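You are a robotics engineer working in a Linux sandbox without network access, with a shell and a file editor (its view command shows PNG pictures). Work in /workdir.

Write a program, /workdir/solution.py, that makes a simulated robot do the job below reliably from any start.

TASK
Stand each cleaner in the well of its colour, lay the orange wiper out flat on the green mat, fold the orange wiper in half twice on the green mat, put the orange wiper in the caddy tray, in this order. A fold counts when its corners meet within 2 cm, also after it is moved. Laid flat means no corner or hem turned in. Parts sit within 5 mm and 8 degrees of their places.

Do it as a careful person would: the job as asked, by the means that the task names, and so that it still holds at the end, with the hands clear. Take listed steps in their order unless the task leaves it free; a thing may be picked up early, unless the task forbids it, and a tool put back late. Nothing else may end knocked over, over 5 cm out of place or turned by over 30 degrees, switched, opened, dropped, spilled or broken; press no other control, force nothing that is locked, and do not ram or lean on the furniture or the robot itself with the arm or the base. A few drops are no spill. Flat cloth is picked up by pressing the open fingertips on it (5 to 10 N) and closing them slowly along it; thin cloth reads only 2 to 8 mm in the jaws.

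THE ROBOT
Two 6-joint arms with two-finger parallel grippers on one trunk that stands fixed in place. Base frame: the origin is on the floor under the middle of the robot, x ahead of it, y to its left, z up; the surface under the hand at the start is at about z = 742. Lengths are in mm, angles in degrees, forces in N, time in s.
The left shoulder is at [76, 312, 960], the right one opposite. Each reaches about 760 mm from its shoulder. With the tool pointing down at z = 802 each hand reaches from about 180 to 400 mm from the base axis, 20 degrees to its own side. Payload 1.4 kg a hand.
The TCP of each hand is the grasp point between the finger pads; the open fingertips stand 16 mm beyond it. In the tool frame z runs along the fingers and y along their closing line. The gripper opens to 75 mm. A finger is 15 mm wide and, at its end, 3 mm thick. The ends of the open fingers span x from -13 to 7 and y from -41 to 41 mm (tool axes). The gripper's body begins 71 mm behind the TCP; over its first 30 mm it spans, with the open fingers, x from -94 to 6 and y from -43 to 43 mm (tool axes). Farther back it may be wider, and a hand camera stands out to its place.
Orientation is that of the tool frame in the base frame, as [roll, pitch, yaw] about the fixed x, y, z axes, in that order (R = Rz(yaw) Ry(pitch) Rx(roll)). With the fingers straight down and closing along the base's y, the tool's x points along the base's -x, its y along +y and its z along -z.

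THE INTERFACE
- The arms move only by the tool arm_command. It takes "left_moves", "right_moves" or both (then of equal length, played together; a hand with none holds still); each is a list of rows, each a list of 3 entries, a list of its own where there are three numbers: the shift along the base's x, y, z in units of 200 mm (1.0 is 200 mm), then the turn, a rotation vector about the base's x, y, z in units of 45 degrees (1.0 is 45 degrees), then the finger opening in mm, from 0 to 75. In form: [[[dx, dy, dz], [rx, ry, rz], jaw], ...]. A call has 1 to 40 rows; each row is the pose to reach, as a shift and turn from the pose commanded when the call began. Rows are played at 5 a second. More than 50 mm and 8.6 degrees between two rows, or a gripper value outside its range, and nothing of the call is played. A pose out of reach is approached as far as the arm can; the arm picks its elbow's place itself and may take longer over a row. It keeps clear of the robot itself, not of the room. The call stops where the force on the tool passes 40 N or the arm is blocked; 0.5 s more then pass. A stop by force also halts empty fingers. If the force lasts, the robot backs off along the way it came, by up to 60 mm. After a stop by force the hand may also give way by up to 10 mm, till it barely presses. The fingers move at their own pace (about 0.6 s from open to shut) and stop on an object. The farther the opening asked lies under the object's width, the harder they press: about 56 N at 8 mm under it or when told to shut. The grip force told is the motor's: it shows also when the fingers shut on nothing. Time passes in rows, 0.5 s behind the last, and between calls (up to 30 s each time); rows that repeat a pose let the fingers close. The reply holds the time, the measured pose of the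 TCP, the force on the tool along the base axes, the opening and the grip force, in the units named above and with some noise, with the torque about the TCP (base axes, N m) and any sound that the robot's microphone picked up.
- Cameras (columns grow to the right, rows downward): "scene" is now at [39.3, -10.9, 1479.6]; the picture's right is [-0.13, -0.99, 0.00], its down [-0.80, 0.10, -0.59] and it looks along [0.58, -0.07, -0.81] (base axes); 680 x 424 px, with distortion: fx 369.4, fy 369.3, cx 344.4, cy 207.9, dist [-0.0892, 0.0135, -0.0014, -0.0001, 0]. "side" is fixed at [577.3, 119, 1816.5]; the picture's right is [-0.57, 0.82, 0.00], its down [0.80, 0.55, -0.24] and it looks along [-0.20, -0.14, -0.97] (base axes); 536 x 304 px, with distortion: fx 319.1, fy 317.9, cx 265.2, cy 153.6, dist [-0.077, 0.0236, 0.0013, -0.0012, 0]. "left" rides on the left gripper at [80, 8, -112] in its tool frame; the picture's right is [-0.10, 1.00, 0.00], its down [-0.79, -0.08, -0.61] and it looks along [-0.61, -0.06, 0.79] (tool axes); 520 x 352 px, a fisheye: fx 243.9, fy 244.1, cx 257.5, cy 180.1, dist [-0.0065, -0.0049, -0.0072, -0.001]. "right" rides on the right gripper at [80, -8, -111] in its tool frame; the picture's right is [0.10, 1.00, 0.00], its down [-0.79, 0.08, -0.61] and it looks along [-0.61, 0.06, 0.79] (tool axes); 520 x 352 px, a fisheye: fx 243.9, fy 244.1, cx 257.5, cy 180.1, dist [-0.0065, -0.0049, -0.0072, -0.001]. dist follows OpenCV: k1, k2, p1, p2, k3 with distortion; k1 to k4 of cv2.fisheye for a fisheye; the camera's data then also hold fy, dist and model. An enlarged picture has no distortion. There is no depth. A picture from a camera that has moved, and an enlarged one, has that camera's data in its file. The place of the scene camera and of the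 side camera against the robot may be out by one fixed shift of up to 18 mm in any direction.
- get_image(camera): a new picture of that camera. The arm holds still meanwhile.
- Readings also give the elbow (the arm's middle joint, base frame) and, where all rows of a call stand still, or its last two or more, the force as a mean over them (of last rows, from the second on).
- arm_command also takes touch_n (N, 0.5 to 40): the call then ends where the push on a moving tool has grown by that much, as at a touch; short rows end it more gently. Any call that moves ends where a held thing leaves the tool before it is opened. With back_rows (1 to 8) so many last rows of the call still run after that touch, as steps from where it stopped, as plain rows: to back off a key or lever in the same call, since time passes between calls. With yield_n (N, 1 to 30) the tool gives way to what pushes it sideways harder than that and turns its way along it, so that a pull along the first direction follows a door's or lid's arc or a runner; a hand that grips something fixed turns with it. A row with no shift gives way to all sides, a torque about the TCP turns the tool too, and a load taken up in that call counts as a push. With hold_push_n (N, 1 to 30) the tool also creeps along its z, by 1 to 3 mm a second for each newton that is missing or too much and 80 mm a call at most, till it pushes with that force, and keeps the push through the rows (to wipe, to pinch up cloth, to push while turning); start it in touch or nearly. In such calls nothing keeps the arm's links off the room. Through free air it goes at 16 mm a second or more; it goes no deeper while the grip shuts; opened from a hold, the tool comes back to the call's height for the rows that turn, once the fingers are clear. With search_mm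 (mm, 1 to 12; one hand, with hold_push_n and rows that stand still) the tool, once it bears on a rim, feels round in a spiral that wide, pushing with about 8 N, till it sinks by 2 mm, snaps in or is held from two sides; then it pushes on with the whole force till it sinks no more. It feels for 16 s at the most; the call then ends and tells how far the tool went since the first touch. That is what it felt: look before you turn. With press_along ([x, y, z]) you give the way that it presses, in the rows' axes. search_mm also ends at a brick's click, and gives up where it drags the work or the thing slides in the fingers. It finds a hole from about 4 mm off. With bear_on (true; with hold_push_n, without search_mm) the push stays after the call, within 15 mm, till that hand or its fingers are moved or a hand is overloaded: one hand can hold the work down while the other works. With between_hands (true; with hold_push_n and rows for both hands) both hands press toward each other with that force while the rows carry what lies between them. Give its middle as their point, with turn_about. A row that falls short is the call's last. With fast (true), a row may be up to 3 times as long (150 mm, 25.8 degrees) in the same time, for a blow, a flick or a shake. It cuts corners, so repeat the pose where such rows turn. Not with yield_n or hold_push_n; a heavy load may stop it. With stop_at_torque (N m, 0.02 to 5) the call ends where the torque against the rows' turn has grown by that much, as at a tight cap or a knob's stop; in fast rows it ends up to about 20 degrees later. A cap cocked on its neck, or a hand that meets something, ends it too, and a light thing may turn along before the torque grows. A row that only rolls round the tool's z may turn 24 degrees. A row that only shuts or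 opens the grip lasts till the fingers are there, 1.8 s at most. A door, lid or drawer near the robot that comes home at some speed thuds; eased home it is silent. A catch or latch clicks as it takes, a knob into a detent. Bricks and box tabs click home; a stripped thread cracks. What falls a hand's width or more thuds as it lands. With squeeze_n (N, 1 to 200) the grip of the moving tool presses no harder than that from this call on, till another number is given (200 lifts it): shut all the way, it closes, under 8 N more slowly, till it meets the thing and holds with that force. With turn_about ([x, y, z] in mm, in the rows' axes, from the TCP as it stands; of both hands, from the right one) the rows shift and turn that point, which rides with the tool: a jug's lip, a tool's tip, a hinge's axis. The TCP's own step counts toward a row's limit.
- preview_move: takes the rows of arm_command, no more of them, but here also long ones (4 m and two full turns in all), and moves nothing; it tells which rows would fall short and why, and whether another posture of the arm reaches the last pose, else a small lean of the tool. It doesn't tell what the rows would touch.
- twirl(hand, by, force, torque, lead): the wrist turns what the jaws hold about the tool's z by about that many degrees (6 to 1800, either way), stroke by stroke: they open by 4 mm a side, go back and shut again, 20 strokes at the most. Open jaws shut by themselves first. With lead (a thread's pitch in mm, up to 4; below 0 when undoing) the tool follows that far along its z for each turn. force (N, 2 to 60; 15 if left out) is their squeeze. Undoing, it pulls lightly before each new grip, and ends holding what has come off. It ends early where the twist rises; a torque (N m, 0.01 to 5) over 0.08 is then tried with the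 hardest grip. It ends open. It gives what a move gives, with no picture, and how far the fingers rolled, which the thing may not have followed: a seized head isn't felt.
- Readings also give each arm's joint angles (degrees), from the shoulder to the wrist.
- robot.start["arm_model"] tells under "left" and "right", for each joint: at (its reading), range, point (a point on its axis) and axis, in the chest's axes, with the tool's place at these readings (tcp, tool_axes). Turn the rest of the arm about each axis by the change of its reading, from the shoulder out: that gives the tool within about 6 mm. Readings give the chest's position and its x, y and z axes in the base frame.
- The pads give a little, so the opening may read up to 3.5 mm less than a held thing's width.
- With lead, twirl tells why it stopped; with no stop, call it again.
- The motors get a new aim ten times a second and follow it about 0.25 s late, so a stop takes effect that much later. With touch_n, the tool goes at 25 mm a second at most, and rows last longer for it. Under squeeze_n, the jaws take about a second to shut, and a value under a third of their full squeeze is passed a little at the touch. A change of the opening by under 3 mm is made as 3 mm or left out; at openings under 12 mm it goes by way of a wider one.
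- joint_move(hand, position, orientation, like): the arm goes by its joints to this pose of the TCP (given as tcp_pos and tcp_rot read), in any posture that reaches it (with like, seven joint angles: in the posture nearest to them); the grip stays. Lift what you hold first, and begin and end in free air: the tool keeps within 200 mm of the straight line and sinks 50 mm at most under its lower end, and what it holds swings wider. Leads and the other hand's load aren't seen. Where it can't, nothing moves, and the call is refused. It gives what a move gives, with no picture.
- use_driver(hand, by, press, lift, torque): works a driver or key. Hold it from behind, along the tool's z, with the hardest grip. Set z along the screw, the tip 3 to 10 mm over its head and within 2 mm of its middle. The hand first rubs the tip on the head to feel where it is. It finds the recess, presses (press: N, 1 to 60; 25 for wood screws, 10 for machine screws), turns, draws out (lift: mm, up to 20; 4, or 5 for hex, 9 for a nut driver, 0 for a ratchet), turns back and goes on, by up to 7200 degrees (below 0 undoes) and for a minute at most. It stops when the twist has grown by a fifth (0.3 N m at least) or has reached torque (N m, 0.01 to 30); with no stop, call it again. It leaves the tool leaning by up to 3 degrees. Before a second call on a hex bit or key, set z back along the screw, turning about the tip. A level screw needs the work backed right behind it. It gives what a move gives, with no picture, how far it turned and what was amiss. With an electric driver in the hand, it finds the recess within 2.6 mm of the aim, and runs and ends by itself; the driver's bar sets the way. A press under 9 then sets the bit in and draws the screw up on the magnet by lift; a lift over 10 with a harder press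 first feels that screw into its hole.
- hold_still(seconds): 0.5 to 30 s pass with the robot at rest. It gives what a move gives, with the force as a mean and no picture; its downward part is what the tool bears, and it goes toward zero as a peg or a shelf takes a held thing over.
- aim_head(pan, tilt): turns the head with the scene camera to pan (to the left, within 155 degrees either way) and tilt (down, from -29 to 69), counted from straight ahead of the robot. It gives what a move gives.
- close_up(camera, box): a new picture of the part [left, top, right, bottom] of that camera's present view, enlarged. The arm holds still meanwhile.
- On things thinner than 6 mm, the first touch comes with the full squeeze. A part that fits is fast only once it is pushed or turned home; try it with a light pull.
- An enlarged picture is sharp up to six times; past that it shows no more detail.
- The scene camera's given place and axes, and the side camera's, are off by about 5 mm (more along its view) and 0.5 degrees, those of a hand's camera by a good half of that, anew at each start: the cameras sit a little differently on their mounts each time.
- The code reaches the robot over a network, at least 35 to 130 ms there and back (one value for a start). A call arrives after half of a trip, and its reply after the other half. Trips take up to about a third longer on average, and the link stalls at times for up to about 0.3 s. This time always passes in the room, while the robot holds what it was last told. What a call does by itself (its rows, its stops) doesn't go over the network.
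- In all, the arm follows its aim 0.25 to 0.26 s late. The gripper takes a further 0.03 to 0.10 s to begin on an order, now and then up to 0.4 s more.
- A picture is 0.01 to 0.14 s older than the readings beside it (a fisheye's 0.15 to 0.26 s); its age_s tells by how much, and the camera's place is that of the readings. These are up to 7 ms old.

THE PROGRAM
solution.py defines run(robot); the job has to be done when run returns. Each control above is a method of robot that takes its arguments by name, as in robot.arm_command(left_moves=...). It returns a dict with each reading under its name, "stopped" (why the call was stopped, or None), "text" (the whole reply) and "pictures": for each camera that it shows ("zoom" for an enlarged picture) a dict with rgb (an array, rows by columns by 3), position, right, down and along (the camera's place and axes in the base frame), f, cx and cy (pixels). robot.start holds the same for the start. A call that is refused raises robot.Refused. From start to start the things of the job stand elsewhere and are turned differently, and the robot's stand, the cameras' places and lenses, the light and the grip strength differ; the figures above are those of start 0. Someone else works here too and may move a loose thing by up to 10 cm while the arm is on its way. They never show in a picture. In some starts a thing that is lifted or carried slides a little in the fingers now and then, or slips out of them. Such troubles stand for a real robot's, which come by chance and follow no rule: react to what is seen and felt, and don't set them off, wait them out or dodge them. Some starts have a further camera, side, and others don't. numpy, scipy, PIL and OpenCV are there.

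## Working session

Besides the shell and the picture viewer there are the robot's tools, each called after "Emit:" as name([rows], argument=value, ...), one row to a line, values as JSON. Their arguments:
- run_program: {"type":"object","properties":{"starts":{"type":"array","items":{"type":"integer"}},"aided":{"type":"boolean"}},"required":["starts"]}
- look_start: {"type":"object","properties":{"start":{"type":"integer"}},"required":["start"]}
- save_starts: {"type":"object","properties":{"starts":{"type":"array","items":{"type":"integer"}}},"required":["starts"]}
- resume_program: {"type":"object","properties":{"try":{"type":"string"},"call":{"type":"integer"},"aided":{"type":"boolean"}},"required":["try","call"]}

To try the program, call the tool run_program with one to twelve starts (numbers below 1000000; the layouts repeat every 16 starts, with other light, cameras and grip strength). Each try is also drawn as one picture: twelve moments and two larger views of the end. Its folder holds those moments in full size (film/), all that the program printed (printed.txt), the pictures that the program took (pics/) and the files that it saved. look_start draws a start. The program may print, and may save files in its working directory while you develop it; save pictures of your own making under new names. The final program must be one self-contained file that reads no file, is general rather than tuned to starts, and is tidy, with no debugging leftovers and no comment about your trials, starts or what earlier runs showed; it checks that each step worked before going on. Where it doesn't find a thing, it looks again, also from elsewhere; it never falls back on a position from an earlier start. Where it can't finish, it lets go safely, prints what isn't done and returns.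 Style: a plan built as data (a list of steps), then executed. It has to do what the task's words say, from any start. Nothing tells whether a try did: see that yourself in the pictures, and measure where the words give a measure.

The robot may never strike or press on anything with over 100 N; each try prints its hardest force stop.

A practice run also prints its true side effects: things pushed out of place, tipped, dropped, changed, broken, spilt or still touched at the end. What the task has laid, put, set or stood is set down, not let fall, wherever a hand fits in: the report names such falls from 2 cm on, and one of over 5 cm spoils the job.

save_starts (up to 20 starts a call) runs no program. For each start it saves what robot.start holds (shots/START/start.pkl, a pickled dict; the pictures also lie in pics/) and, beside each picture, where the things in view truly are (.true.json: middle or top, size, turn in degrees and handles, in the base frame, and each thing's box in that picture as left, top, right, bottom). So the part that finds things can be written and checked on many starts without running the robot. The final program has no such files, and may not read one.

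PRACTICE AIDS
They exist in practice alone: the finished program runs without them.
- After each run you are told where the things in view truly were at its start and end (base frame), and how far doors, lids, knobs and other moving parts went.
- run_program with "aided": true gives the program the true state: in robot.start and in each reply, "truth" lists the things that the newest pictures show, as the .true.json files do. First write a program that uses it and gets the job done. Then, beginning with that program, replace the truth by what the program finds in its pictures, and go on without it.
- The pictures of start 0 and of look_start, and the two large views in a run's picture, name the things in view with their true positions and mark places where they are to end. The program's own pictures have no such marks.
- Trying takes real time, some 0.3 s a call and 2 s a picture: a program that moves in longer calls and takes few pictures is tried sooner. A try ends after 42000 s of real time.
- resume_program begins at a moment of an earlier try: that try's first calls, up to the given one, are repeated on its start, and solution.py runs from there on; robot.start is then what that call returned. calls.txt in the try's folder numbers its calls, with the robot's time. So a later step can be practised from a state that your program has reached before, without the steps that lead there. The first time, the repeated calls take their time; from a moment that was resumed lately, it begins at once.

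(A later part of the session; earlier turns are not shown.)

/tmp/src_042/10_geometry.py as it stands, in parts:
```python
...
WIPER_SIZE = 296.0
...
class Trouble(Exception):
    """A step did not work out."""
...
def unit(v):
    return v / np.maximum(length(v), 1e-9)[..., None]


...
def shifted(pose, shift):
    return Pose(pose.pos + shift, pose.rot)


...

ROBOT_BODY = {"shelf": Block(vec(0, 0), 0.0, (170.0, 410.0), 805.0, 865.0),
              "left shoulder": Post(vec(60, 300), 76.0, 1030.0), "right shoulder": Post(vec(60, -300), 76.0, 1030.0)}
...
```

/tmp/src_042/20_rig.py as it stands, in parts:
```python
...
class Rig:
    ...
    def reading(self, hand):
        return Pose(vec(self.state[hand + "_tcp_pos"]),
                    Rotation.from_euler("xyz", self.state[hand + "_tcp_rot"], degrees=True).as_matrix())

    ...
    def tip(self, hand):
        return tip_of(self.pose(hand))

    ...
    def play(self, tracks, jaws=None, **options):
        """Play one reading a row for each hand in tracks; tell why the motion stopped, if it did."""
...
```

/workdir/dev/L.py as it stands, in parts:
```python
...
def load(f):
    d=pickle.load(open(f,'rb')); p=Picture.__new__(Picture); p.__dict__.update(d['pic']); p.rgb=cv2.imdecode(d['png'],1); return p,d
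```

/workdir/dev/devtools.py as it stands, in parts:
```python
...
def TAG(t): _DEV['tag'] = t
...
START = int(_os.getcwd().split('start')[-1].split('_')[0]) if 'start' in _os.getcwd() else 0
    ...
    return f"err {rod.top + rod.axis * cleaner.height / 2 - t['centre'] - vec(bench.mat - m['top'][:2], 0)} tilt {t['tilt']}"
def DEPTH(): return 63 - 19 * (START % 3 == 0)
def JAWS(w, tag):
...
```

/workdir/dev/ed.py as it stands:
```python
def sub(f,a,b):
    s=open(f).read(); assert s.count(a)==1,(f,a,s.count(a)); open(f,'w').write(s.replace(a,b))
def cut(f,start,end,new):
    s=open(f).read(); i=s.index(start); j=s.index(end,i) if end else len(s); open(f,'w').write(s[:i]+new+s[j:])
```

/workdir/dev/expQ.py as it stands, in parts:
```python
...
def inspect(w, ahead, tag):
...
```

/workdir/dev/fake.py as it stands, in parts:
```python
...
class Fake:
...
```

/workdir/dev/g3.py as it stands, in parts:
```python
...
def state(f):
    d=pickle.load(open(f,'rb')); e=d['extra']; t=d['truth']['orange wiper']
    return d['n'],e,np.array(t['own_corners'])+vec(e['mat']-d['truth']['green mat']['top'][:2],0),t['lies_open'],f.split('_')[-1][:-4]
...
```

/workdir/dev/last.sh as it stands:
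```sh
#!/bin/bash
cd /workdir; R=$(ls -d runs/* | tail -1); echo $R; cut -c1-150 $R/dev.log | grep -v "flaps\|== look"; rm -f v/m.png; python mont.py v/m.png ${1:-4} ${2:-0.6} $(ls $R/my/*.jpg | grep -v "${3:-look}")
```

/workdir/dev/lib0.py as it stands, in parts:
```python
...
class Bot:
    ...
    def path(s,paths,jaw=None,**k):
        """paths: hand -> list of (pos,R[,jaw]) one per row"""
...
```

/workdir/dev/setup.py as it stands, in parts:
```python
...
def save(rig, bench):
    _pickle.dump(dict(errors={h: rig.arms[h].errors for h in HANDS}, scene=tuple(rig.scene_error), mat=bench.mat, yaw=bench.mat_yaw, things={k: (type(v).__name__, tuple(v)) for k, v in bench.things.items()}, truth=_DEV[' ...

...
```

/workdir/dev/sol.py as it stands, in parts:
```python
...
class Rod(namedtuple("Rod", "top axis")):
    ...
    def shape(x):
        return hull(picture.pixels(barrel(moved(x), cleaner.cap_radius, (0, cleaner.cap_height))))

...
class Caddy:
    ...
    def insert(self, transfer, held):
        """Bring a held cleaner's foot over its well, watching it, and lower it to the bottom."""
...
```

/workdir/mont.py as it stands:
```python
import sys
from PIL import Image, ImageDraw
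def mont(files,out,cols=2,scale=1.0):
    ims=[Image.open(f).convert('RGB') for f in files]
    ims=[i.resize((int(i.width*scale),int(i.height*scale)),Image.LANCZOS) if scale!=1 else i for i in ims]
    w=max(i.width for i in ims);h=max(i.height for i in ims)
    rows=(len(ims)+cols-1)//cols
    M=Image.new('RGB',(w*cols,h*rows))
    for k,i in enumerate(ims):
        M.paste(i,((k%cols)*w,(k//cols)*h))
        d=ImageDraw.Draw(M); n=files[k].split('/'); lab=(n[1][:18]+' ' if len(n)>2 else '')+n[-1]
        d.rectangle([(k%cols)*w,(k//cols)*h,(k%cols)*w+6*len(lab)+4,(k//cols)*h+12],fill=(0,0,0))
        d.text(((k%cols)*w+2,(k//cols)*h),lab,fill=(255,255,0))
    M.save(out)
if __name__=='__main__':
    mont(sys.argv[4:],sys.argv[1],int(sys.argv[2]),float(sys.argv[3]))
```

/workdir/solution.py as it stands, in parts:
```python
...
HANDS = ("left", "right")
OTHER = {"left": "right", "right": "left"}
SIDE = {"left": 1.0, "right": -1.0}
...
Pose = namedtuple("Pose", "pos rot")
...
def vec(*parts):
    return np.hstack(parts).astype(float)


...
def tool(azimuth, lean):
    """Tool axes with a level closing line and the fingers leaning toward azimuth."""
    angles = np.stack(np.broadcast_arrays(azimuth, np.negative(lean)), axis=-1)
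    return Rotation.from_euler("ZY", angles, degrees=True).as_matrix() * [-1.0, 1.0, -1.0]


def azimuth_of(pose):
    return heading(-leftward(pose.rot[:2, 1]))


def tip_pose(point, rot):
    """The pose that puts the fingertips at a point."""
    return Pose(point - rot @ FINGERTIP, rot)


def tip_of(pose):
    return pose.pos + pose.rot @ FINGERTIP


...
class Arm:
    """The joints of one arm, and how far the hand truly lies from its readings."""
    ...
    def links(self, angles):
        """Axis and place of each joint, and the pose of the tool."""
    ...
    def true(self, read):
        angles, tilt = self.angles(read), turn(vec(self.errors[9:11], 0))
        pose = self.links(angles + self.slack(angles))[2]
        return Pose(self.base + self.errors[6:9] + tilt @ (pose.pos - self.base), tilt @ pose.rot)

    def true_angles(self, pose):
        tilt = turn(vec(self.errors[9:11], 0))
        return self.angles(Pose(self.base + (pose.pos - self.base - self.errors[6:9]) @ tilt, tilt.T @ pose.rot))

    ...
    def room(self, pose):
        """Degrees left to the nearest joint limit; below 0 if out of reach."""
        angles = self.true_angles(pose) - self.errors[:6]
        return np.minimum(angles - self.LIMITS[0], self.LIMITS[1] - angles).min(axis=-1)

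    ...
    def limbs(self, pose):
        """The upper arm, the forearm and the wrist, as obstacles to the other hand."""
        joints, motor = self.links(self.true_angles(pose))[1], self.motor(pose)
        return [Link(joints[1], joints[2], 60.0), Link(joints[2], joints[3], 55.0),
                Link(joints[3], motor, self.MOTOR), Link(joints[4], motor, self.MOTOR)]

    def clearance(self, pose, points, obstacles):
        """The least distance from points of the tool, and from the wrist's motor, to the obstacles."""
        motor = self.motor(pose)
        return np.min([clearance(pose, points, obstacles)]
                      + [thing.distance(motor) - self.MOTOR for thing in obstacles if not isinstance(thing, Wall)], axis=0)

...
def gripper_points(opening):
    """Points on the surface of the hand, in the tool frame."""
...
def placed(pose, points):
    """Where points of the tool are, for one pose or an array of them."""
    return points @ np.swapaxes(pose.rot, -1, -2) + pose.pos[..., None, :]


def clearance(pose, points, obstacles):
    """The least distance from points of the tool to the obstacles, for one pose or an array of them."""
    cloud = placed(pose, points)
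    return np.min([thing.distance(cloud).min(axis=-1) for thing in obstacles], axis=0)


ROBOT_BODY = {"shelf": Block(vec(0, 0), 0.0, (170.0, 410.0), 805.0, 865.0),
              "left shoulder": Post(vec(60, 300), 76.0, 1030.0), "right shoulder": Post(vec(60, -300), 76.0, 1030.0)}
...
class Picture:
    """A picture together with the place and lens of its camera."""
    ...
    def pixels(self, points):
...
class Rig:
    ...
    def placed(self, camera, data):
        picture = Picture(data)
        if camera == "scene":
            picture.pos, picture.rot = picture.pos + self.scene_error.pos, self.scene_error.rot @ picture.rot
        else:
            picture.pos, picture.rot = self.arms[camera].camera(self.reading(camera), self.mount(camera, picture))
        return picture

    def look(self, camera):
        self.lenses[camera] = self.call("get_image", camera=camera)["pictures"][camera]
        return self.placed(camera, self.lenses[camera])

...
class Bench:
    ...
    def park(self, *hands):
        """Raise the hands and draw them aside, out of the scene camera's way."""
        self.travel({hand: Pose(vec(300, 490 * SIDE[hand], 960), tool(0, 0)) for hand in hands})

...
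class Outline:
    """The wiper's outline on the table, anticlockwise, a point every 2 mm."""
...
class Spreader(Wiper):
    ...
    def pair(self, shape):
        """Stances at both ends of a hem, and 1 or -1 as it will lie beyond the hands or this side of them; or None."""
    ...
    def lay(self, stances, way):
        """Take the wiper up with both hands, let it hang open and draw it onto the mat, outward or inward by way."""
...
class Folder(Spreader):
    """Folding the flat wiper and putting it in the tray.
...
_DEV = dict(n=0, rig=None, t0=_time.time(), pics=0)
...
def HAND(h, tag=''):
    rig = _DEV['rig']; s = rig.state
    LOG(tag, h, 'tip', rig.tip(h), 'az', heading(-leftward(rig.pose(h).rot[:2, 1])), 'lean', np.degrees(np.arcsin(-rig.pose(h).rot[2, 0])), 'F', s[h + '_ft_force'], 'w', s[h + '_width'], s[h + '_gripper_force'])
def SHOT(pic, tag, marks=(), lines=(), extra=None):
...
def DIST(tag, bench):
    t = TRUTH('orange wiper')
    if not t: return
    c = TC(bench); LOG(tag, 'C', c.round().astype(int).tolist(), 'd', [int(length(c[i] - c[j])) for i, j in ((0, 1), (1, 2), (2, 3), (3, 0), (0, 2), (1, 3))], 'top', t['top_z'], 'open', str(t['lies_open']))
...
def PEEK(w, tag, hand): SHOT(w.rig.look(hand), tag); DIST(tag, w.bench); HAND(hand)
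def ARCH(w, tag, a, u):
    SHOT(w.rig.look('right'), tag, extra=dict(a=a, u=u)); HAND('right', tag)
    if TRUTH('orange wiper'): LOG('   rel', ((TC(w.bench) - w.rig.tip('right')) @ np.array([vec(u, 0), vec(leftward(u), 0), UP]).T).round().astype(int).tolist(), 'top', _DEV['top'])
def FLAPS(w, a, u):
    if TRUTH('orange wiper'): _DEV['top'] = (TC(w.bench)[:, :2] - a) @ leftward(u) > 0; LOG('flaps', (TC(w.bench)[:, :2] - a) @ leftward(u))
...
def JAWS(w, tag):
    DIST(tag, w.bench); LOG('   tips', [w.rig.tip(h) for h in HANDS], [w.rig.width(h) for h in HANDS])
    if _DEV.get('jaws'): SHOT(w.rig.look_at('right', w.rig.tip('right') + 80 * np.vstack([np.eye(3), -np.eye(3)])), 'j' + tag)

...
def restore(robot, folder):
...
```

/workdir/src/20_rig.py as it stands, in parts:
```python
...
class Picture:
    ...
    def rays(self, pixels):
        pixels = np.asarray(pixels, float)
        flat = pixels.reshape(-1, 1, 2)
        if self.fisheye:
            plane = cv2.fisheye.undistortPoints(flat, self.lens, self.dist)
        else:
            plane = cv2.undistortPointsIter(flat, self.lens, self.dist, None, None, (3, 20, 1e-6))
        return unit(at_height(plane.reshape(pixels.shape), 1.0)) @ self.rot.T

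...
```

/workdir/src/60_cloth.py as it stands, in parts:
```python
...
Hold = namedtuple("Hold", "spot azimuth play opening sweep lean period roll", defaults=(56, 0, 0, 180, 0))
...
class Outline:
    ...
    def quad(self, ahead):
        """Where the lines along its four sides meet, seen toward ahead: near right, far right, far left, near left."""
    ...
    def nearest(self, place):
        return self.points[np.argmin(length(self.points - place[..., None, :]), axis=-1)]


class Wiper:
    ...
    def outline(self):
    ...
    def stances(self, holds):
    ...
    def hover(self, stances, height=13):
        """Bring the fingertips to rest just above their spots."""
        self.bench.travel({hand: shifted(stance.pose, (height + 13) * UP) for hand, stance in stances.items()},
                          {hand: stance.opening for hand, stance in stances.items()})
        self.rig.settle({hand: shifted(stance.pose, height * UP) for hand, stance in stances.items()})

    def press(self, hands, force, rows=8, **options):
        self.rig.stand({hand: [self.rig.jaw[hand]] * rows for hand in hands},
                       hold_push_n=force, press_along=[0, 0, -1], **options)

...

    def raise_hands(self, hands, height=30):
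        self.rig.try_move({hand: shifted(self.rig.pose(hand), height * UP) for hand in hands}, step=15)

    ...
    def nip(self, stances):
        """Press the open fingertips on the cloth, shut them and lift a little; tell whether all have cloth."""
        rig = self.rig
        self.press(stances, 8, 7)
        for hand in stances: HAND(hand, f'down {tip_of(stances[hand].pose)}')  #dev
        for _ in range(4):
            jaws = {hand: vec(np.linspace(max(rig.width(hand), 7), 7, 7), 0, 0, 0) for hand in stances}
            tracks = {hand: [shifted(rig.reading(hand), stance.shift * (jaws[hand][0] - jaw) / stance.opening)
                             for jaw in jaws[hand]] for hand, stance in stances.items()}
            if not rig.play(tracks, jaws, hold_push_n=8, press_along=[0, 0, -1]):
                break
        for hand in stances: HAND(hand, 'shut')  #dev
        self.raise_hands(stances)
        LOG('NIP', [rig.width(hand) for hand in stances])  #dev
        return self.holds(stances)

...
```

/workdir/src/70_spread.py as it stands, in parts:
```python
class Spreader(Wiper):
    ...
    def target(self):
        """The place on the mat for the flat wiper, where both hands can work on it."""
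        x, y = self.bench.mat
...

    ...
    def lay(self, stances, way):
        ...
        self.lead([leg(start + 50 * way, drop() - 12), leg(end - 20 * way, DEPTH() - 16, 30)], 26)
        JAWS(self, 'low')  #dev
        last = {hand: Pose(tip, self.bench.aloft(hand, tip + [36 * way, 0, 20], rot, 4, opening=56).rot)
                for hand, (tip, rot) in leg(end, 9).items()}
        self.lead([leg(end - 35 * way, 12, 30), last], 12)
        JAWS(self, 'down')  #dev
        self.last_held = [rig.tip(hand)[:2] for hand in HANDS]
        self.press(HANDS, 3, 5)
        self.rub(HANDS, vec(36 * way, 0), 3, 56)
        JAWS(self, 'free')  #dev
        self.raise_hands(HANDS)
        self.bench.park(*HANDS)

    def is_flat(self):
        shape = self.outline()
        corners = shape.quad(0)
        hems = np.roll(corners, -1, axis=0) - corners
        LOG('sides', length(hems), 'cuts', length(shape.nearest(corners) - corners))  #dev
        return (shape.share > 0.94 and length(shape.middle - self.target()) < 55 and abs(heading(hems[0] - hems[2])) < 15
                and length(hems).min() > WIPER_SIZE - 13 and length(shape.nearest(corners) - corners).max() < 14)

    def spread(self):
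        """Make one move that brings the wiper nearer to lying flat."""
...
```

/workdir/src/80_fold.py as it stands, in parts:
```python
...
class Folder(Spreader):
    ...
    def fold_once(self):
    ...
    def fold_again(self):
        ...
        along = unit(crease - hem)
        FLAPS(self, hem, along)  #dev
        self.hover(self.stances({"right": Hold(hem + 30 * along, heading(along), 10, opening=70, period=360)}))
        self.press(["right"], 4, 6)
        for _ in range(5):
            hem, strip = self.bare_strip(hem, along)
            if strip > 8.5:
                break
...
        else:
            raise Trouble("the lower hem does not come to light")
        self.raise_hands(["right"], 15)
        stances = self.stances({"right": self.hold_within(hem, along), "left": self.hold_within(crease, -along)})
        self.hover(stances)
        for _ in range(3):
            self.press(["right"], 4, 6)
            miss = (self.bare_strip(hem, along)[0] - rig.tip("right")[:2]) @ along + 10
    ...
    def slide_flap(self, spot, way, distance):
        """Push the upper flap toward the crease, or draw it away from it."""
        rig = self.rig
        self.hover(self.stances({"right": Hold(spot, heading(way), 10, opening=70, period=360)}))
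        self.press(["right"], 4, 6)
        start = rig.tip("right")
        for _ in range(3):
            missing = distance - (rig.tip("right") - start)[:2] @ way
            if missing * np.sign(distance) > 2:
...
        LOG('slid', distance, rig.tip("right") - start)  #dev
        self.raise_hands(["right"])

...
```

```bash
cd /workdir && grep -v "sides\|text:" runs/050_start35/dev.log | grep -A16 "^\[213 " | cut -c1-170; cd /tmp/dry; cat > r2.py <<'E'
import sys,pickle; sys.path[:0]=['/workdir','/workdir/dev']
from solution import *
s=pickle.load(open('/workdir/runs/050_start32/state.pkl','rb')); A={h:Arm(h) for h in HANDS}
for h in HANDS: A[h].errors=s['errors'][h]
P={'left':tip_pose(vec(389.7,-121.6,750.4),tool(53.6,-21.3)),'right':tip_pose(vec(285.3,-217.3,747.1),tool(62.3,35.3))}
G=gripper_points(52)
print(KDTree(placed(P['left'],G)).query(placed(P['right'],G))[0].min())
for h in HANDS:
    print(h,A[h].true_angles(P[h]),A[h].room(P[h]),[round(A[h].clearance(P[h],G,[t])) for t in list(ROBOT_BODY.values())+A[OTHER[h]].limbs(P[OTHER[h]])+A[h].limbs(P[h])[:2]],A[h].links(A[h].true_angles(P[h]))[1][1:].round().tolist())
E
python r2.py; ls /workdir/runs/050_start32/film | head -20; sed -n 211,216p /workdir/runs/050_start32/calls.txt | cut -c1-300
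```

```text
[213 t397] NIP [3.1, 5.9]
[215 t402] stretch 8.9 gap 168.8
[215 t402] hang C [[375, -81, 950], [411, -82, 955], [398, -296, 914], [375, -280, 1001]] d [36, 218, 91, 205, 219, 206] top 1042.0 open 0.17
[215 t402]    tips [array([ 390.5,  -73.5, 1014.7]), array([ 390. , -242.3, 1011.2])] [5.9, 3.1]
[218 t409] low C [[443, -77, 743], [475, -74, 743], [401, -295, 743], [435, -274, 776]] d [32, 233, 51, 199, 222, 206] top 819.0 open 0.24
[218 t409]    tips [array([455.8, -70.7, 791. ]), array([ 450.3, -235.8,  789.3])] [5.9, 3.1]
[219 t413] down C [[443, -77, 743], [482, -76, 743], [400, -293, 743], [437, -274, 748]] d [39, 231, 41, 197, 220, 203] top 787.0 open 0.26
[219 t413]    tips [array([471.1, -72.8, 751.7]), array([ 455.1, -235.9,  751.1])] [4.5, 3.1]
[221 t417] free C [[443, -77, 743], [483, -75, 743], [399, -293, 743], [463, -276, 746]] d [40, 233, 66, 200, 220, 202] top 784.0 open 0.3
[221 t417]    tips [array([504.4, -73. , 750.7]), array([ 503. , -235.8,  752.8])] [56.3, 54.2]
[225 t428] == lay 0.290 C [[443, -77, 743], [483, -75, 743], [399, -293, 743], [466, -279, 748]] d [40, 233, 68, 203, 220, 204] top 783.0 open 0.3
[226 t428] == look 0.290 C [[443, -77, 743], [483, -75, 743], [399, -293, 743], [466, -279, 748]] d [40, 233, 68, 203, 220, 204] top 783.0 open 0.3
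[226 t428] PAIR [ -2.9 184.8]
[231 t440] down [ 466.7 -270.1  744. ] right tip [ 466.2 -270.1  749.2] az 83.7 lean 19.9 F [-1.4, -1.3, 9.7] w 51.8 0.0
[231 t440] down [463.8 -85.3 744. ] left tip [467.7 -87.5 746.4] az -96.6 lean 25.6 F [1.8, 0.1, 9.3] w 52.1 0.1
[232 t449] shut right tip [ 473.5 -268.6  749.1] az 84.0 lean 20.3 F [-1.7, -0.4, 10.4] w 3.5 58.1
[232 t449] shut left tip [477.1 -94.8 745.5] az -97.0 lean 27.1 F [-2.8, 3.6, 9.8] w 7.0 20.3
54.82810040820827
left [-40.9  74.5  42.6  61.2 -21.4  94.9] 16.97632965171386 [173, 383, 242, 247, 146, 79, 79, 159, -50] [[75.0, 287.0, 960.0], [267.0, 120.0, 1031.0], [453.0, -41.0, 973.0], [454.0, -42.0, 899.0], [454.0, -42.0, 899.0]]
right [  3.   10.  159.3  -8.7  29.6  54.1] 10.7686284109256 [16, 420, 63, 267, 171, 163, 158, 60, -51] [[80.0, -299.0, 960.0], [126.0, -297.0, 1220.0], [230.0, -291.0, 990.0], [255.0, -290.0, 920.0], [255.0, -290.0, 920.0]]
00_0s.png
01_16s.png
02_73s.png
03_96s.png
04_127s.png
05_185s.png
06_234s.png
07_329s.png
08_408s.png
09_508s.png
10_708s.png
11_758s.png
211 319.7 s arm_command
212 321.3 s arm_command
213 324.2 s arm_command
214 329.1 s arm_command
215 332.2 s arm_command
216 333.6 s arm_command
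```

```bash
cd /workdir && python -c "
from PIL import Image
im=Image.open('runs/050_start32/film/07_329s.png'); print(im.size); im.save('v/m.png')"; grep -v "sides\|text:" runs/050_start35/dev.log | grep -A16 "^\[182 " | cut -c1-170 | grep -v "stop:"
```

```text
(640, 400)
[182 t315] == drag 0.325 C [[301, -66, 756], [341, -30, 743], [291, -265, 743], [340, -228, 744]] d [55, 240, 61, 167, 199, 198] top 797.0 open 0.34
[183 t315] == look 0.325 C [[301, -66, 756], [341, -30, 743], [291, -265, 743], [340, -228, 744]] d [55, 240, 61, 167, 199, 198] top 797.0 open 0.34
[183 t315] PAIR [ 30.8 205.1]
[187 t327] down [391.3 -31.  744. ] left tip [389.8 -31.  746.2] az -78.7 lean 14.7 F [1.4, 0.3, 9.3] w 52.1 0.1
[187 t327] down [ 360.5 -236.   744. ] right tip [ 361.7 -236.6  748.1] az 81.2 lean 4.7 F [-2.2, 0.6, 9.6] w 51.8 0.1
[191 t340] shut left tip [370.2 -36.4 747.5] az -78.4 lean 15.5 F [0.6, -0.1, 2.9] w 12.6 0.7
[191 t340] shut right tip [ 365.7 -239.8  748.8] az 81.1 lean 3.2 F [-0.5, 0.3, 3.3] w 8.0 6.1
[192 t342] NIP [4.9, 3.5]
[194 t346] stretch 23.6 gap 223.9
[195 t351] stretch 28.3 gap 249.2
[195 t351] hang C [[359, -130, 945], [401, -79, 923], [392, -356, 953], [391, -320, 998]] d [69, 278, 57, 199, 228, 252] top 1030.0 open 0.21
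[195 t351]    tips [array([ 391.8,  -74.6, 1000.1]), array([ 390.8, -323.9,  997.9])] [4.9, 3.5]
[198 t359] low C [[306, -92, 749], [376, -51, 755], [329, -329, 751], [350, -292, 786]] d [81, 281, 55, 208, 238, 244] top 815.0 open 0.23
```

View /workdir/v/m.png

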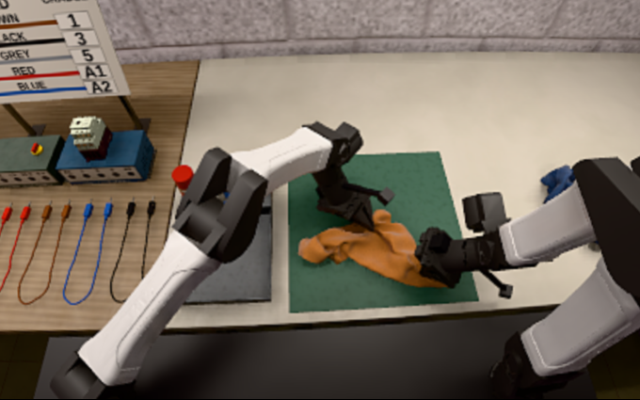

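```bash
cd /tmp/dry; cat > r3.py <<'E'
import sys,pickle,glob; sys.path[:0]=['/workdir','/workdir/dev']
import solution as S
from solution import *
from fake import Fake
def pic(f):
    d=pickle.load(open(f,'rb')); p=Picture.__new__(Picture); p.__dict__.update(d['pic']); return p,d
for n in 'MARK SHOT DIST HAND PEEK ARCH FLAPS JAWS'.split(): setattr(S,n,lambda *a,**k:0)
import json
j=json.load(open(sorted(glob.glob('/workdir/runs/050_start32/pics/*scene.json'))[-1])); j['rgb']=np.zeros((424,680,3)); p=Picture(j)
s=pickle.load(open('/workdir/runs/050_start32/state.pkl','rb')); p.pos=p.pos+s['scene'][0]; p.rot=s['scene'][1]@p.rot
P={'left':tip_pose(vec(383.1,-132.5,747.1),tool(54,-29.7)),'right':tip_pose(vec(285.3,-217.3,747.1),tool(62.3,35.3))}
for h in HANDS: print(h,p.pixels(placed(P[h],np.array([[0,0,14.],[80,8*SIDE[h],-111],[102,0,-138]])))*640/680)
print('shelf edge',p.pixels(np.array([[165,-330,860.],[170,-330,865]]))*640/680)
r=Fake(3); rig,bench,_=restore(r,'/workdir/runs/050_start35'); w=Folder(bench)
s=pickle.load(open('/workdir/runs/050_start35/state.pkl','rb')); print({k:v for k,v in s['things'].items() if v[0]=='Post'})
f=[f for f in sorted(glob.glob('/workdir/runs/050_start35/my/*look.pkl')) if pic(f)[1]['n']==183][0]; d=pic(f)[1]; shape=Outline(d['extra']['border'])
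bench.park(*HANDS); last=[None]
def check(h,p,R,j):
    q=rig.arms[h].true(Pose(p,R)); c={k:rig.arms[h].clearance(q,gripper_points(j),[t]) for k,t in bench.things.items()}; k=min(c,key=c.get)
    if c[k]<30: print(S._DEV['n'],h[0],tip_of(q).round(),round(azimuth_of(q)),k,round(c[k]))
r.check=check; w.last_held=[vec(365,-23)]; st=w.pair(shape); print([tip_of(x.pose) for x in st[0].values()],st[1]); w.stretch=lambda:249; w.lay(*st)
E
python r3.py
```

```text
left [[374.6 232.4]
 [386.  201.8]
 [394.  190. ]]
right [[420.8 273.5]
 [497.6 288.4]
 [516.2 297.8]]
shelf edge [[514.  314.9]
 [514.5 311.2]]
{'left shoulder': ('Post', (array([ 60., 300.]), 76.0, 1030.0)), 'right shoulder': ('Post', (array([  60., -300.]), 76.0, 1030.0)), 'contact cleaner can': ('Post', (array([421. , 195.9]), 22.0, np.float64(869.0))), 'alcohol bottle': ('Post', (array([420.7, 142. ]), 18.2, np.float64(844.0))), 'swab tube': ('Post', (array([421.1,  95.1]), 15.0, np.float64(834.0))), 'grease pen': ('Post', (array([421.2,  55. ]), 10.0, np.float64(854.0)))}
[array([372.5, -25.2, 744. ]), array([ 339.5, -244. ,  744. ])] -1.0
2 l [372. -25. 770.] -94 grease pen 28
4 l [372. -25. 757.] -94 grease pen 18
5 l [372. -25. 757.] -94 grease pen 18
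5 l [372. -25. 757.] -94 grease pen 18
5 l [372. -25. 757.] -94 grease pen 18
5 l [372. -25. 757.] -94 grease pen 18
5 l [372. -25. 757.] -94 grease pen 18
5 l [372. -25. 757.] -94 grease pen 18
5 l [372. -25. 757.] -94 grease pen 18
6 l [372. -25. 757.] -94 grease pen 18
6 l [372. -25. 757.] -94 grease pen 18
6 l [372. -25. 757.] -94 grease pen 18
6 l [372. -25. 757.] -94 grease pen 18
6 l [372. -25. 757.] -94 grease pen 18
6 l [372. -25. 757.] -94 grease pen 18
6 l [372. -25. 757.] -94 grease pen 18
6 l [372. -25. 757.] -94 grease pen 18
6 l [372. -25. 757.] -94 grease pen 18
6 l [372. -25. 757.] -94 grease pen 18
7 l [372. -25. 762.] -94 grease pen 22
7 l [372. -25. 772.] -94 grease pen 30
12 l [331. -50. 766.] -85 grease pen 29
12 l [338. -50. 758.] -85 grease pen 21
12 l [337. -50. 753.] -84 grease pen 26
16 l [287.  12. 794.] -83 right rim 26
```

```bash
cd /workdir && python mont.py v/m.png 5 0.6 $(ls runs/050_start33/my/*.jpg | grep -E "0(5[6-9]|6[0-6])_(j|lay)") $(ls runs/050_start32/my/*.jpg | grep -E "_(j|lay)" | tail -15 | head -10); grep -v "sides\|text:\|stop:" runs/050_start33/dev.log | tail -18 | cut -c1-150
```

```text
[375 t704]    tips [array([495.3, -93.2, 749.5]), array([ 498.5, -356. ,  747.2])] [35.4, 35.5]
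[380 t714] == lay 0.826 C [[246, -74, 753], [248, -369, 743], [499, -359, 743], [512, -81, 745]] d [295, 251, 278, 266, 381, 390] top 770.0 open 0.85
[381 t714] == look 0.826 C [[246, -74, 753], [248, -369, 743], [499, -359, 743], [512, -81, 745]] d [295, 251, 278, 266, 381, 390] top 770.0 open 0.85
[381 t714] PAIR [  1.5 264.8]
[385 t725] down [294.  -89.9 744. ] left tip [293.4 -89.1 746.7] az -89.9 lean 0.0 F [-1.4, -2.0, 9.9] w 52.4 0.1
[385 t725] down [ 292.5 -354.7  744. ] right tip [ 291.9 -355.2  747.4] az 89.9 lean -0.4 F [-0.3, 1.7, 8.9] w 51.4 0.0
[386 t730] shut left tip [290.9 -88.  746.8] az -90.0 lean -0.3 F [-1.1, 1.0, 10.2] w 2.2 50.0
[386 t730] shut right tip [ 292.1 -356.3  747. ] az 90.0 lean -0.7 F [-1.0, 1.5, 5.9] w 2.2 51.0
[387 t731] NIP [2.1, 2.2]
[388 t734] hang C [[389, -86, 970], [381, -366, 977], [428, -366, 776], [422, -72, 778]] d [280, 206, 294, 195, 342, 357] top 1022.0 open 0.18
[388 t734]    tips [array([ 389.7,  -90.8, 1007.9]), array([ 388.1, -352.7, 1008. ])] [2.1, 2.2]
[392 t742] low C [[308, -79, 743], [308, -367, 751], [564, -369, 751], [564, -73, 745]] d [288, 256, 296, 256, 386, 389] top 781.0 open 0.86
[392 t742]    tips [array([329.4, -90.9, 769.3]), array([ 331.1, -355.6,  769.2])] [2.1, 2.2]
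[394 t744] down C [[280, -88, 743], [286, -356, 748], [544, -374, 752], [548, -77, 746]] d [268, 258, 297, 268, 389, 382] top 766.0 open 0.85
[394 t744]    tips [array([309.4, -97.3, 750.4]), array([ 308.1, -355.3,  751.1])] [2.1, 2.2]
[397 t748] free C [[251, -87, 742], [255, -355, 747], [543, -370, 751], [533, -73, 746]] d [268, 288, 297, 282, 406, 395] top 758.0 open 0.9
[397 t748]    tips [array([287.1, -95.2, 750.4]), array([ 297.2, -356.5,  749.9])] [55.6, 55.8]
[402 t757] == lay 0.902 C [[251, -87, 748], [250, -359, 743], [541, -370, 751], [533, -73, 746]] d [272, 291, 297, 282, 405, 402] top 760.0 open 0.91
```

View /workdir/v/m.png

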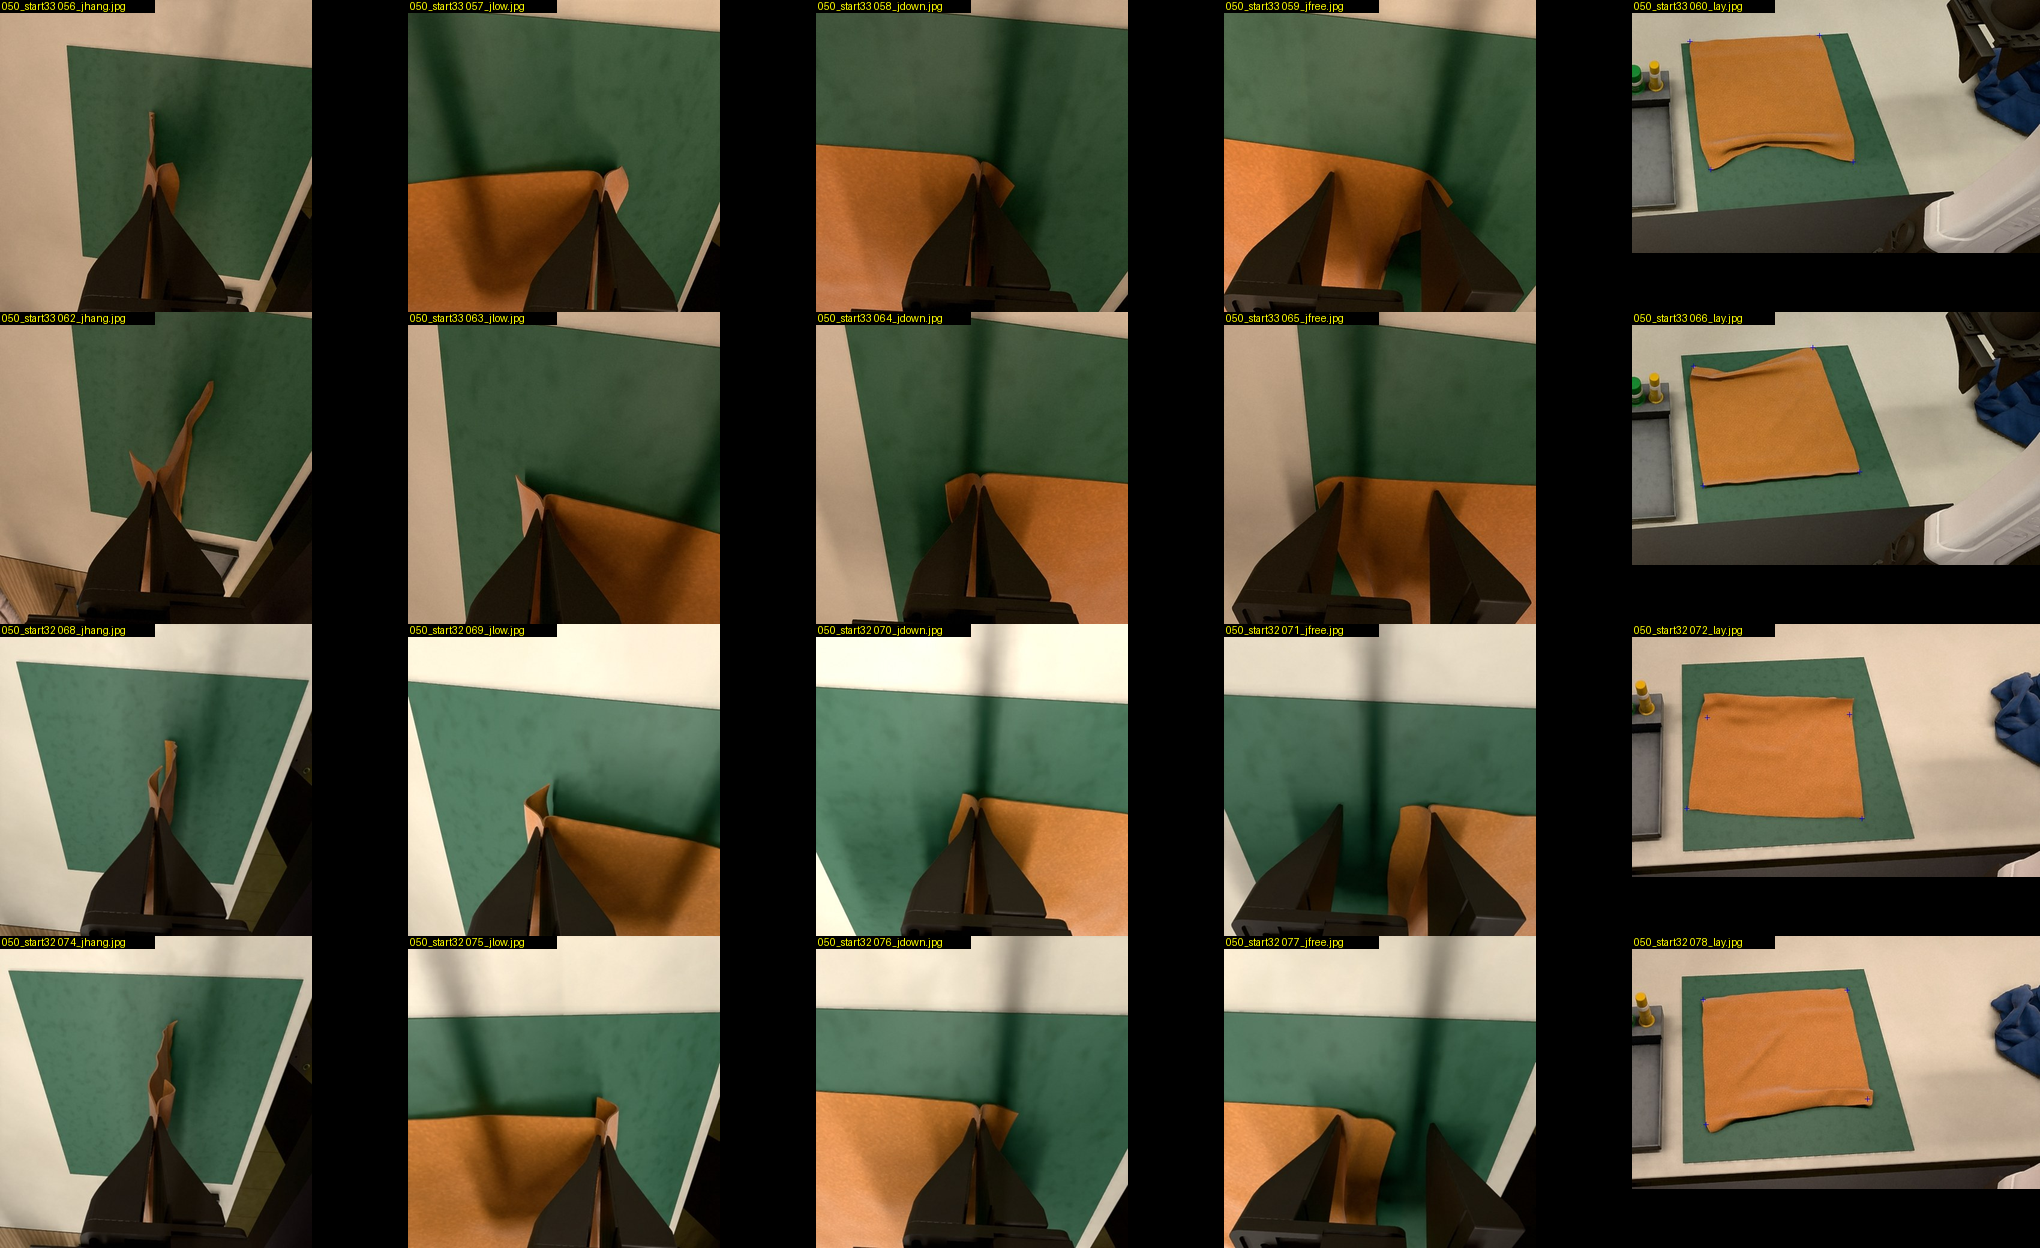

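```bash
cd /workdir && python - <<'E'
import sys; sys.path.insert(0,'dev')
from ed import *
sub('src/10_geometry.py','(170.0, 410.0), 805.0, 865.0)','(183.0, 410.0), 795.0, 872.0)')
sub('src/20_rig.py','''        flat = pixels.reshape(-1, 1, 2)
        if self.fisheye:''','''        flat = pixels.reshape(-1, 1, 2)
        if not len(flat):
            return np.zeros((0, 3))
        if self.fisheye:''')
f='src/60_cloth.py'
cut(f,'    def press(self','    def raise_hands','''    def bear(self, tracks, force, jaws=None):
        """Play rows while the hands press on the table; tell whether a fold that gave way ended them early."""
        stopped = self.rig.play(tracks, jaws, hold_push_n=force, press_along=[0, 0, -1])
        if stopped and "left the tool" not in stopped:
            raise Trouble(f"a hand has met something: {stopped}")
        return bool(stopped)

    def press(self, hands, force, rows=8):
        self.bear({hand: [self.rig.reading(hand)] * rows for hand in hands}, force)

    def rub(self, shifts, force=2, opening=None):
        """Move the hands along the table while they press on it."""
        shares = np.linspace(0, 1, 3 + int(max(map(length, shifts.values())) / 7))[1:]
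        self.bear({hand: [shifted(self.rig.reading(hand), vec(share * shift, 0)) for share in shares]
                   for hand, shift in shifts.items()}, force, opening and dict.fromkeys(shifts, shares * opening))

    def slide(self, goals, force=2):
        """Rub the fingertips to their goals; the soft arms stay behind at first."""
        for _ in range(3):
            misses = {hand: goal - self.rig.tip(hand)[:2] for hand, goal in goals.items()}
            if max(map(length, misses.values())) > 3:
                self.rub({hand: miss + 2 * unit(miss) for hand, miss in misses.items()}, force)

''')
sub(f,'if not rig.play(tracks, jaws, hold_push_n=8, press_along=[0, 0, -1]):','if not self.bear(tracks, 8, jaws):')
f='src/70_spread.py'
sub(f,'''        self.rub(HANDS, vec(36 * way, 0), 3, 56)
''','''        self.rub({hand: vec(30 * way, 8 * SIDE[hand]) for hand in HANDS}, 3, 56)
        JAWS(self, 'open')  #dev
        self.rub({hand: vec(8 * way, 14 * SIDE[hand]) for hand in HANDS}, 3)
''')
sub(f,'    def is_flat(self):','''    def pull(self, shape):
        """Draw the open wiper to its place by the two corners that go ahead, and those apart."""
        way = np.sign(self.target()[0] - shape.middle[0])
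        corners = dict(zip(HANDS, shape.quad(0)[[2, 1] if way > 0 else [3, 0]]))
        outward = {hand: vec(way, SIDE[hand]) for hand in HANDS}
        corners = {hand: shape.nearest(corner + 20 * outward[hand]) for hand, corner in corners.items()}
        self.hover(self.stances({hand: Hold(corners[hand] - 20 * outward[hand], 0, 90, 4) for hand in HANDS}))
        self.press(HANDS, 3, 6)
        self.slide({hand: self.target() + (WIPER_SIZE / 2 - 20) * outward[hand] for hand in HANDS}, 3)
        JAWS(self, 'pulled')  #dev
        self.raise_hands(HANDS)
        self.bench.park(*HANDS)

    def is_flat(self):''')
s=open('src/80_fold.py').read().replace('self.rub(["right"], (12.5 - strip) * along)','self.rub({"right": (12.5 - strip) * along})').replace('self.rub(["right"], (missing + 2 * np.sign(distance)) * way)','self.rub({"right": (missing + 2 * np.sign(distance)) * way})'); open('src/80_fold.py','w').write(s)
sub('dev/devtools.py','return 63 - 19 * (START % 3 == 0)','return 44')
E
cat > dev/expR.py <<'E'

def run2(robot):
    rig, bench, _ = restore(robot, '/workdir/runs/050_start%d' % START); w = Folder(bench); _DEV['jaws'] = 1
    m = w.outline().middle; w.last_held = [m + [-100, 130], m + [-100, -130]]
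    w.spread(); w.is_flat(); TAG('pull'); w.pull(w.outline()); TAG('pull'); w.is_flat()
    w.fold_once(); inspect(w, w.FIRST, 'half')
E
./build.sh dev/devtools.py dev/setup.py dev/expQ.py dev/expR.py; grep "== lay" runs/050_start33/dev.log | cut -c1-30,130-
```

```text
[218 t374] == lay 0.400 C [[46top 772.0 open 0.41
[242 t428] == lay 0.571 C [[30 top 783.0 open 0.58
[266 t479] == lay 0.922 C [[24 top 759.0 open 0.94
[288 t522] == lay 0.888 C [[24 top 761.0 open 0.9
[310 t565] == lay 0.908 C [[25 top 763.0 open 0.92
[335 t627] == lay 0.885 C [[24 top 764.0 open 0.91
[358 t670] == lay 0.905 C [[25 top 763.0 open 0.92
[380 t714] == lay 0.826 C [[24 top 770.0 open 0.85
[402 t757] == lay 0.902 C [[25 top 760.0 open 0.91
```

Emit:
resume_program(try="050_start33", call=266, aided=true)

```text
start 33: the program ran to its end; ended at 590 s after 67 calls; force stops 0; side effects: none; picture: runs/051_start33/film.png
truly, at the start (base frame, mm): contact cleaner can middle [619.0, -45.0, 802.0], turned 47.0 degrees; alcohol bottle middle [634.0, 82.0, 790.0], turned 151.0 degrees; swab tube middle [627.0, -135.0, 785.0], turned 178.0 degrees; grease pen middle [486.0, 128.0, 795.0], turned -60.0 degrees; orange wiper middle [339.0, -208.0, 759.0], its own corners [[448.0, -200.0, 746.0], [380.0, -253.0, 743.0], [254.0, -195.0, 745.0], [343.0, -118.0, 757.0]], 27% lying open; green mat top [360.0, -245.0, 742.0], turned 90.0 degrees; caddy tray top [294.0, 80.0, 744.0], turned 90.0 degrees; blue lead middle [294.0, 383.0, 743.0]; brown lead middle [294.0, 485.0, 743.0]; blue plug middle [422.0, 407.0, 746.0], turned -90.0 degrees; brown plug middle [422.0, 461.0, 746.0], turned -90.0 degrees; blue plug middle [422.0, 359.0, 746.0], turned -90.0 degrees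; black lead middle [294.0, 281.0, 743.0]; brown plug middle [422.0, 509.0, 746.0], turned -90.0 degrees; black plug middle [422.0, 305.0, 746.0], turned -90.0 degrees; black plug middle [422.0, 257.0, 746.0], turned -90.0 degrees
truly, at the end (base frame, mm): contact cleaner can middle [431.0, 147.0, 807.0], turned 9.0 degrees; alcohol bottle middle [430.0, 93.0, 795.0], turned 161.0 degrees; swab tube middle [430.0, 45.0, 790.0], turned -112.0 degrees; grease pen middle [428.0, 5.0, 800.0], turned -162.0 degrees; orange wiper middle [407.0, -174.0, 746.0], its own corners [[241.0, -191.0, 749.0], [521.0, -283.0, 744.0], [539.0, -274.0, 743.0], [253.0, -197.0, 743.0]], 51% lying open; green mat top [360.0, -245.0, 742.0], turned 90.0 degrees; caddy tray top [300.0, 79.0, 744.0], turned 90.0 degrees; brown lead middle [294.0, 485.0, 743.0]; brown plug middle [422.0, 509.0, 746.0], turned -90.0 degrees; blue lead middle [294.0, 383.0, 743.0]; brown plug middle [422.0, 461.0, 746.0], turned -90.0 degrees; blue plug middle [422.0, 407.0, 746.0], turned -90.0 degrees; blue plug middle [422.0, 359.0, 746.0], turned -90.0 degrees; black lead middle [294.0, 281.0, 743.0]; black plug middle [422.0, 305.0, 746.0], turned -90.0 degrees; black plug middle [422.0, 257.0, 746.0], turned -90.0 degrees
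```

```bash
cd /workdir; dev/last.sh 4 0.6 'look\|jhang\|jlow' | grep -v "tips\|down \[\|shut "
```

```text
runs/051_start33
[2 t479] PAIR [ -6.1 258.9]
[9 t494]   stop: stopped in row 3 (right hand): the held thing left the tool; the commanded pose is now the measured one
[11 t499] NIP [2.1, 2.0]
[12 t501] hang C [[361, -71, 773], [365, -363, 770], [408, -368, 983], [404, -76, 980]] d [292, 217, 292, 211, 366, 357] top 1020.0 open 0.16
[16 t509] low C [[226, -67, 747], [222, -360, 743], [481, -366, 749], [485, -77, 768]] d [293, 259, 289, 260, 392, 387] top 782.0 open 0.88
[18 t512] down C [[243, -69, 747], [244, -362, 743], [499, -358, 753], [507, -75, 748]] d [293, 255, 283, 264, 386, 389] top 767.0 open 0.85
[21 t515] open C [[246, -73, 747], [252, -366, 743], [544, -363, 749], [513, -80, 747]] d [293, 292, 284, 267, 415, 387] top 769.0 open 0.93
[23 t517] free C [[249, -78, 747], [258, -370, 743], [552, -369, 743], [514, -83, 747]] d [292, 294, 288, 265, 420, 384] top 765.0 open 0.92
[28 t526] == lay 0.897 C [[249, -79, 747], [258, -370, 743], [551, -365, 743], [515, -83, 745]] d [291, 293, 284, 266, 415, 385] top 768.0 open 0.91
[28 t526] sides [296.9 301.9 230.3 293.6] cuts [3.1 8.8 0.6 4. ]
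[29 t526] == pull 0.897 C [[249, -79, 747], [258, -370, 743], [551, -365, 743], [515, -83, 745]] d [291, 293, 284, 266, 415, 385] top 768.0 open 0.91
[37 t541] pulled C [[233, -79, 754], [258, -372, 743], [545, -356, 743], [514, -83, 749]] d [294, 287, 274, 281, 417, 386] top 762.0 open 0.92
[42 t550] == pull 0.904 C [[225, -83, 747], [259, -371, 743], [542, -353, 743], [514, -82, 749]] d [290, 283, 272, 289, 416, 385] top 760.0 open 0.92
[42 t550] sides [280.6 288.9 259.6 295.3] cuts [2.  4.4 9.3 1.8]
[51 t568] NIP [2.1, 2.3]
[54 t574] hang C [[207, -294, 755], [491, -370, 749], [509, -366, 765], [234, -264, 744]] d [294, 24, 294, 41, 310, 278] top 894.0 open 0.14
[54 t574]  right tip [ 487.5 -350.2  882.6] az -18.4 lean 3.2 F [1.8, 0.1, 1.1] w 2.1 56.7
[56 t578] laid C [[239, -195, 748], [520, -287, 744], [537, -278, 743], [251, -201, 743]] d [295, 19, 296, 14, 309, 282] top 772.0 open 0.5
[56 t578]  right tip [ 551.5 -160.1  759.5] az -28.7 lean 6.3 F [-6.2, -2.0, 0.4] w 2.1 56.3
[61 t590] == half 0.488 C [[239, -195, 749], [519, -287, 744], [537, -278, 743], [251, -201, 743]] d [294, 20, 296, 14, 309, 281] top 768.0 open 0.51
[61 t590] sides [141.4 289.8 146.1 310.7] stagger 6.3
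```

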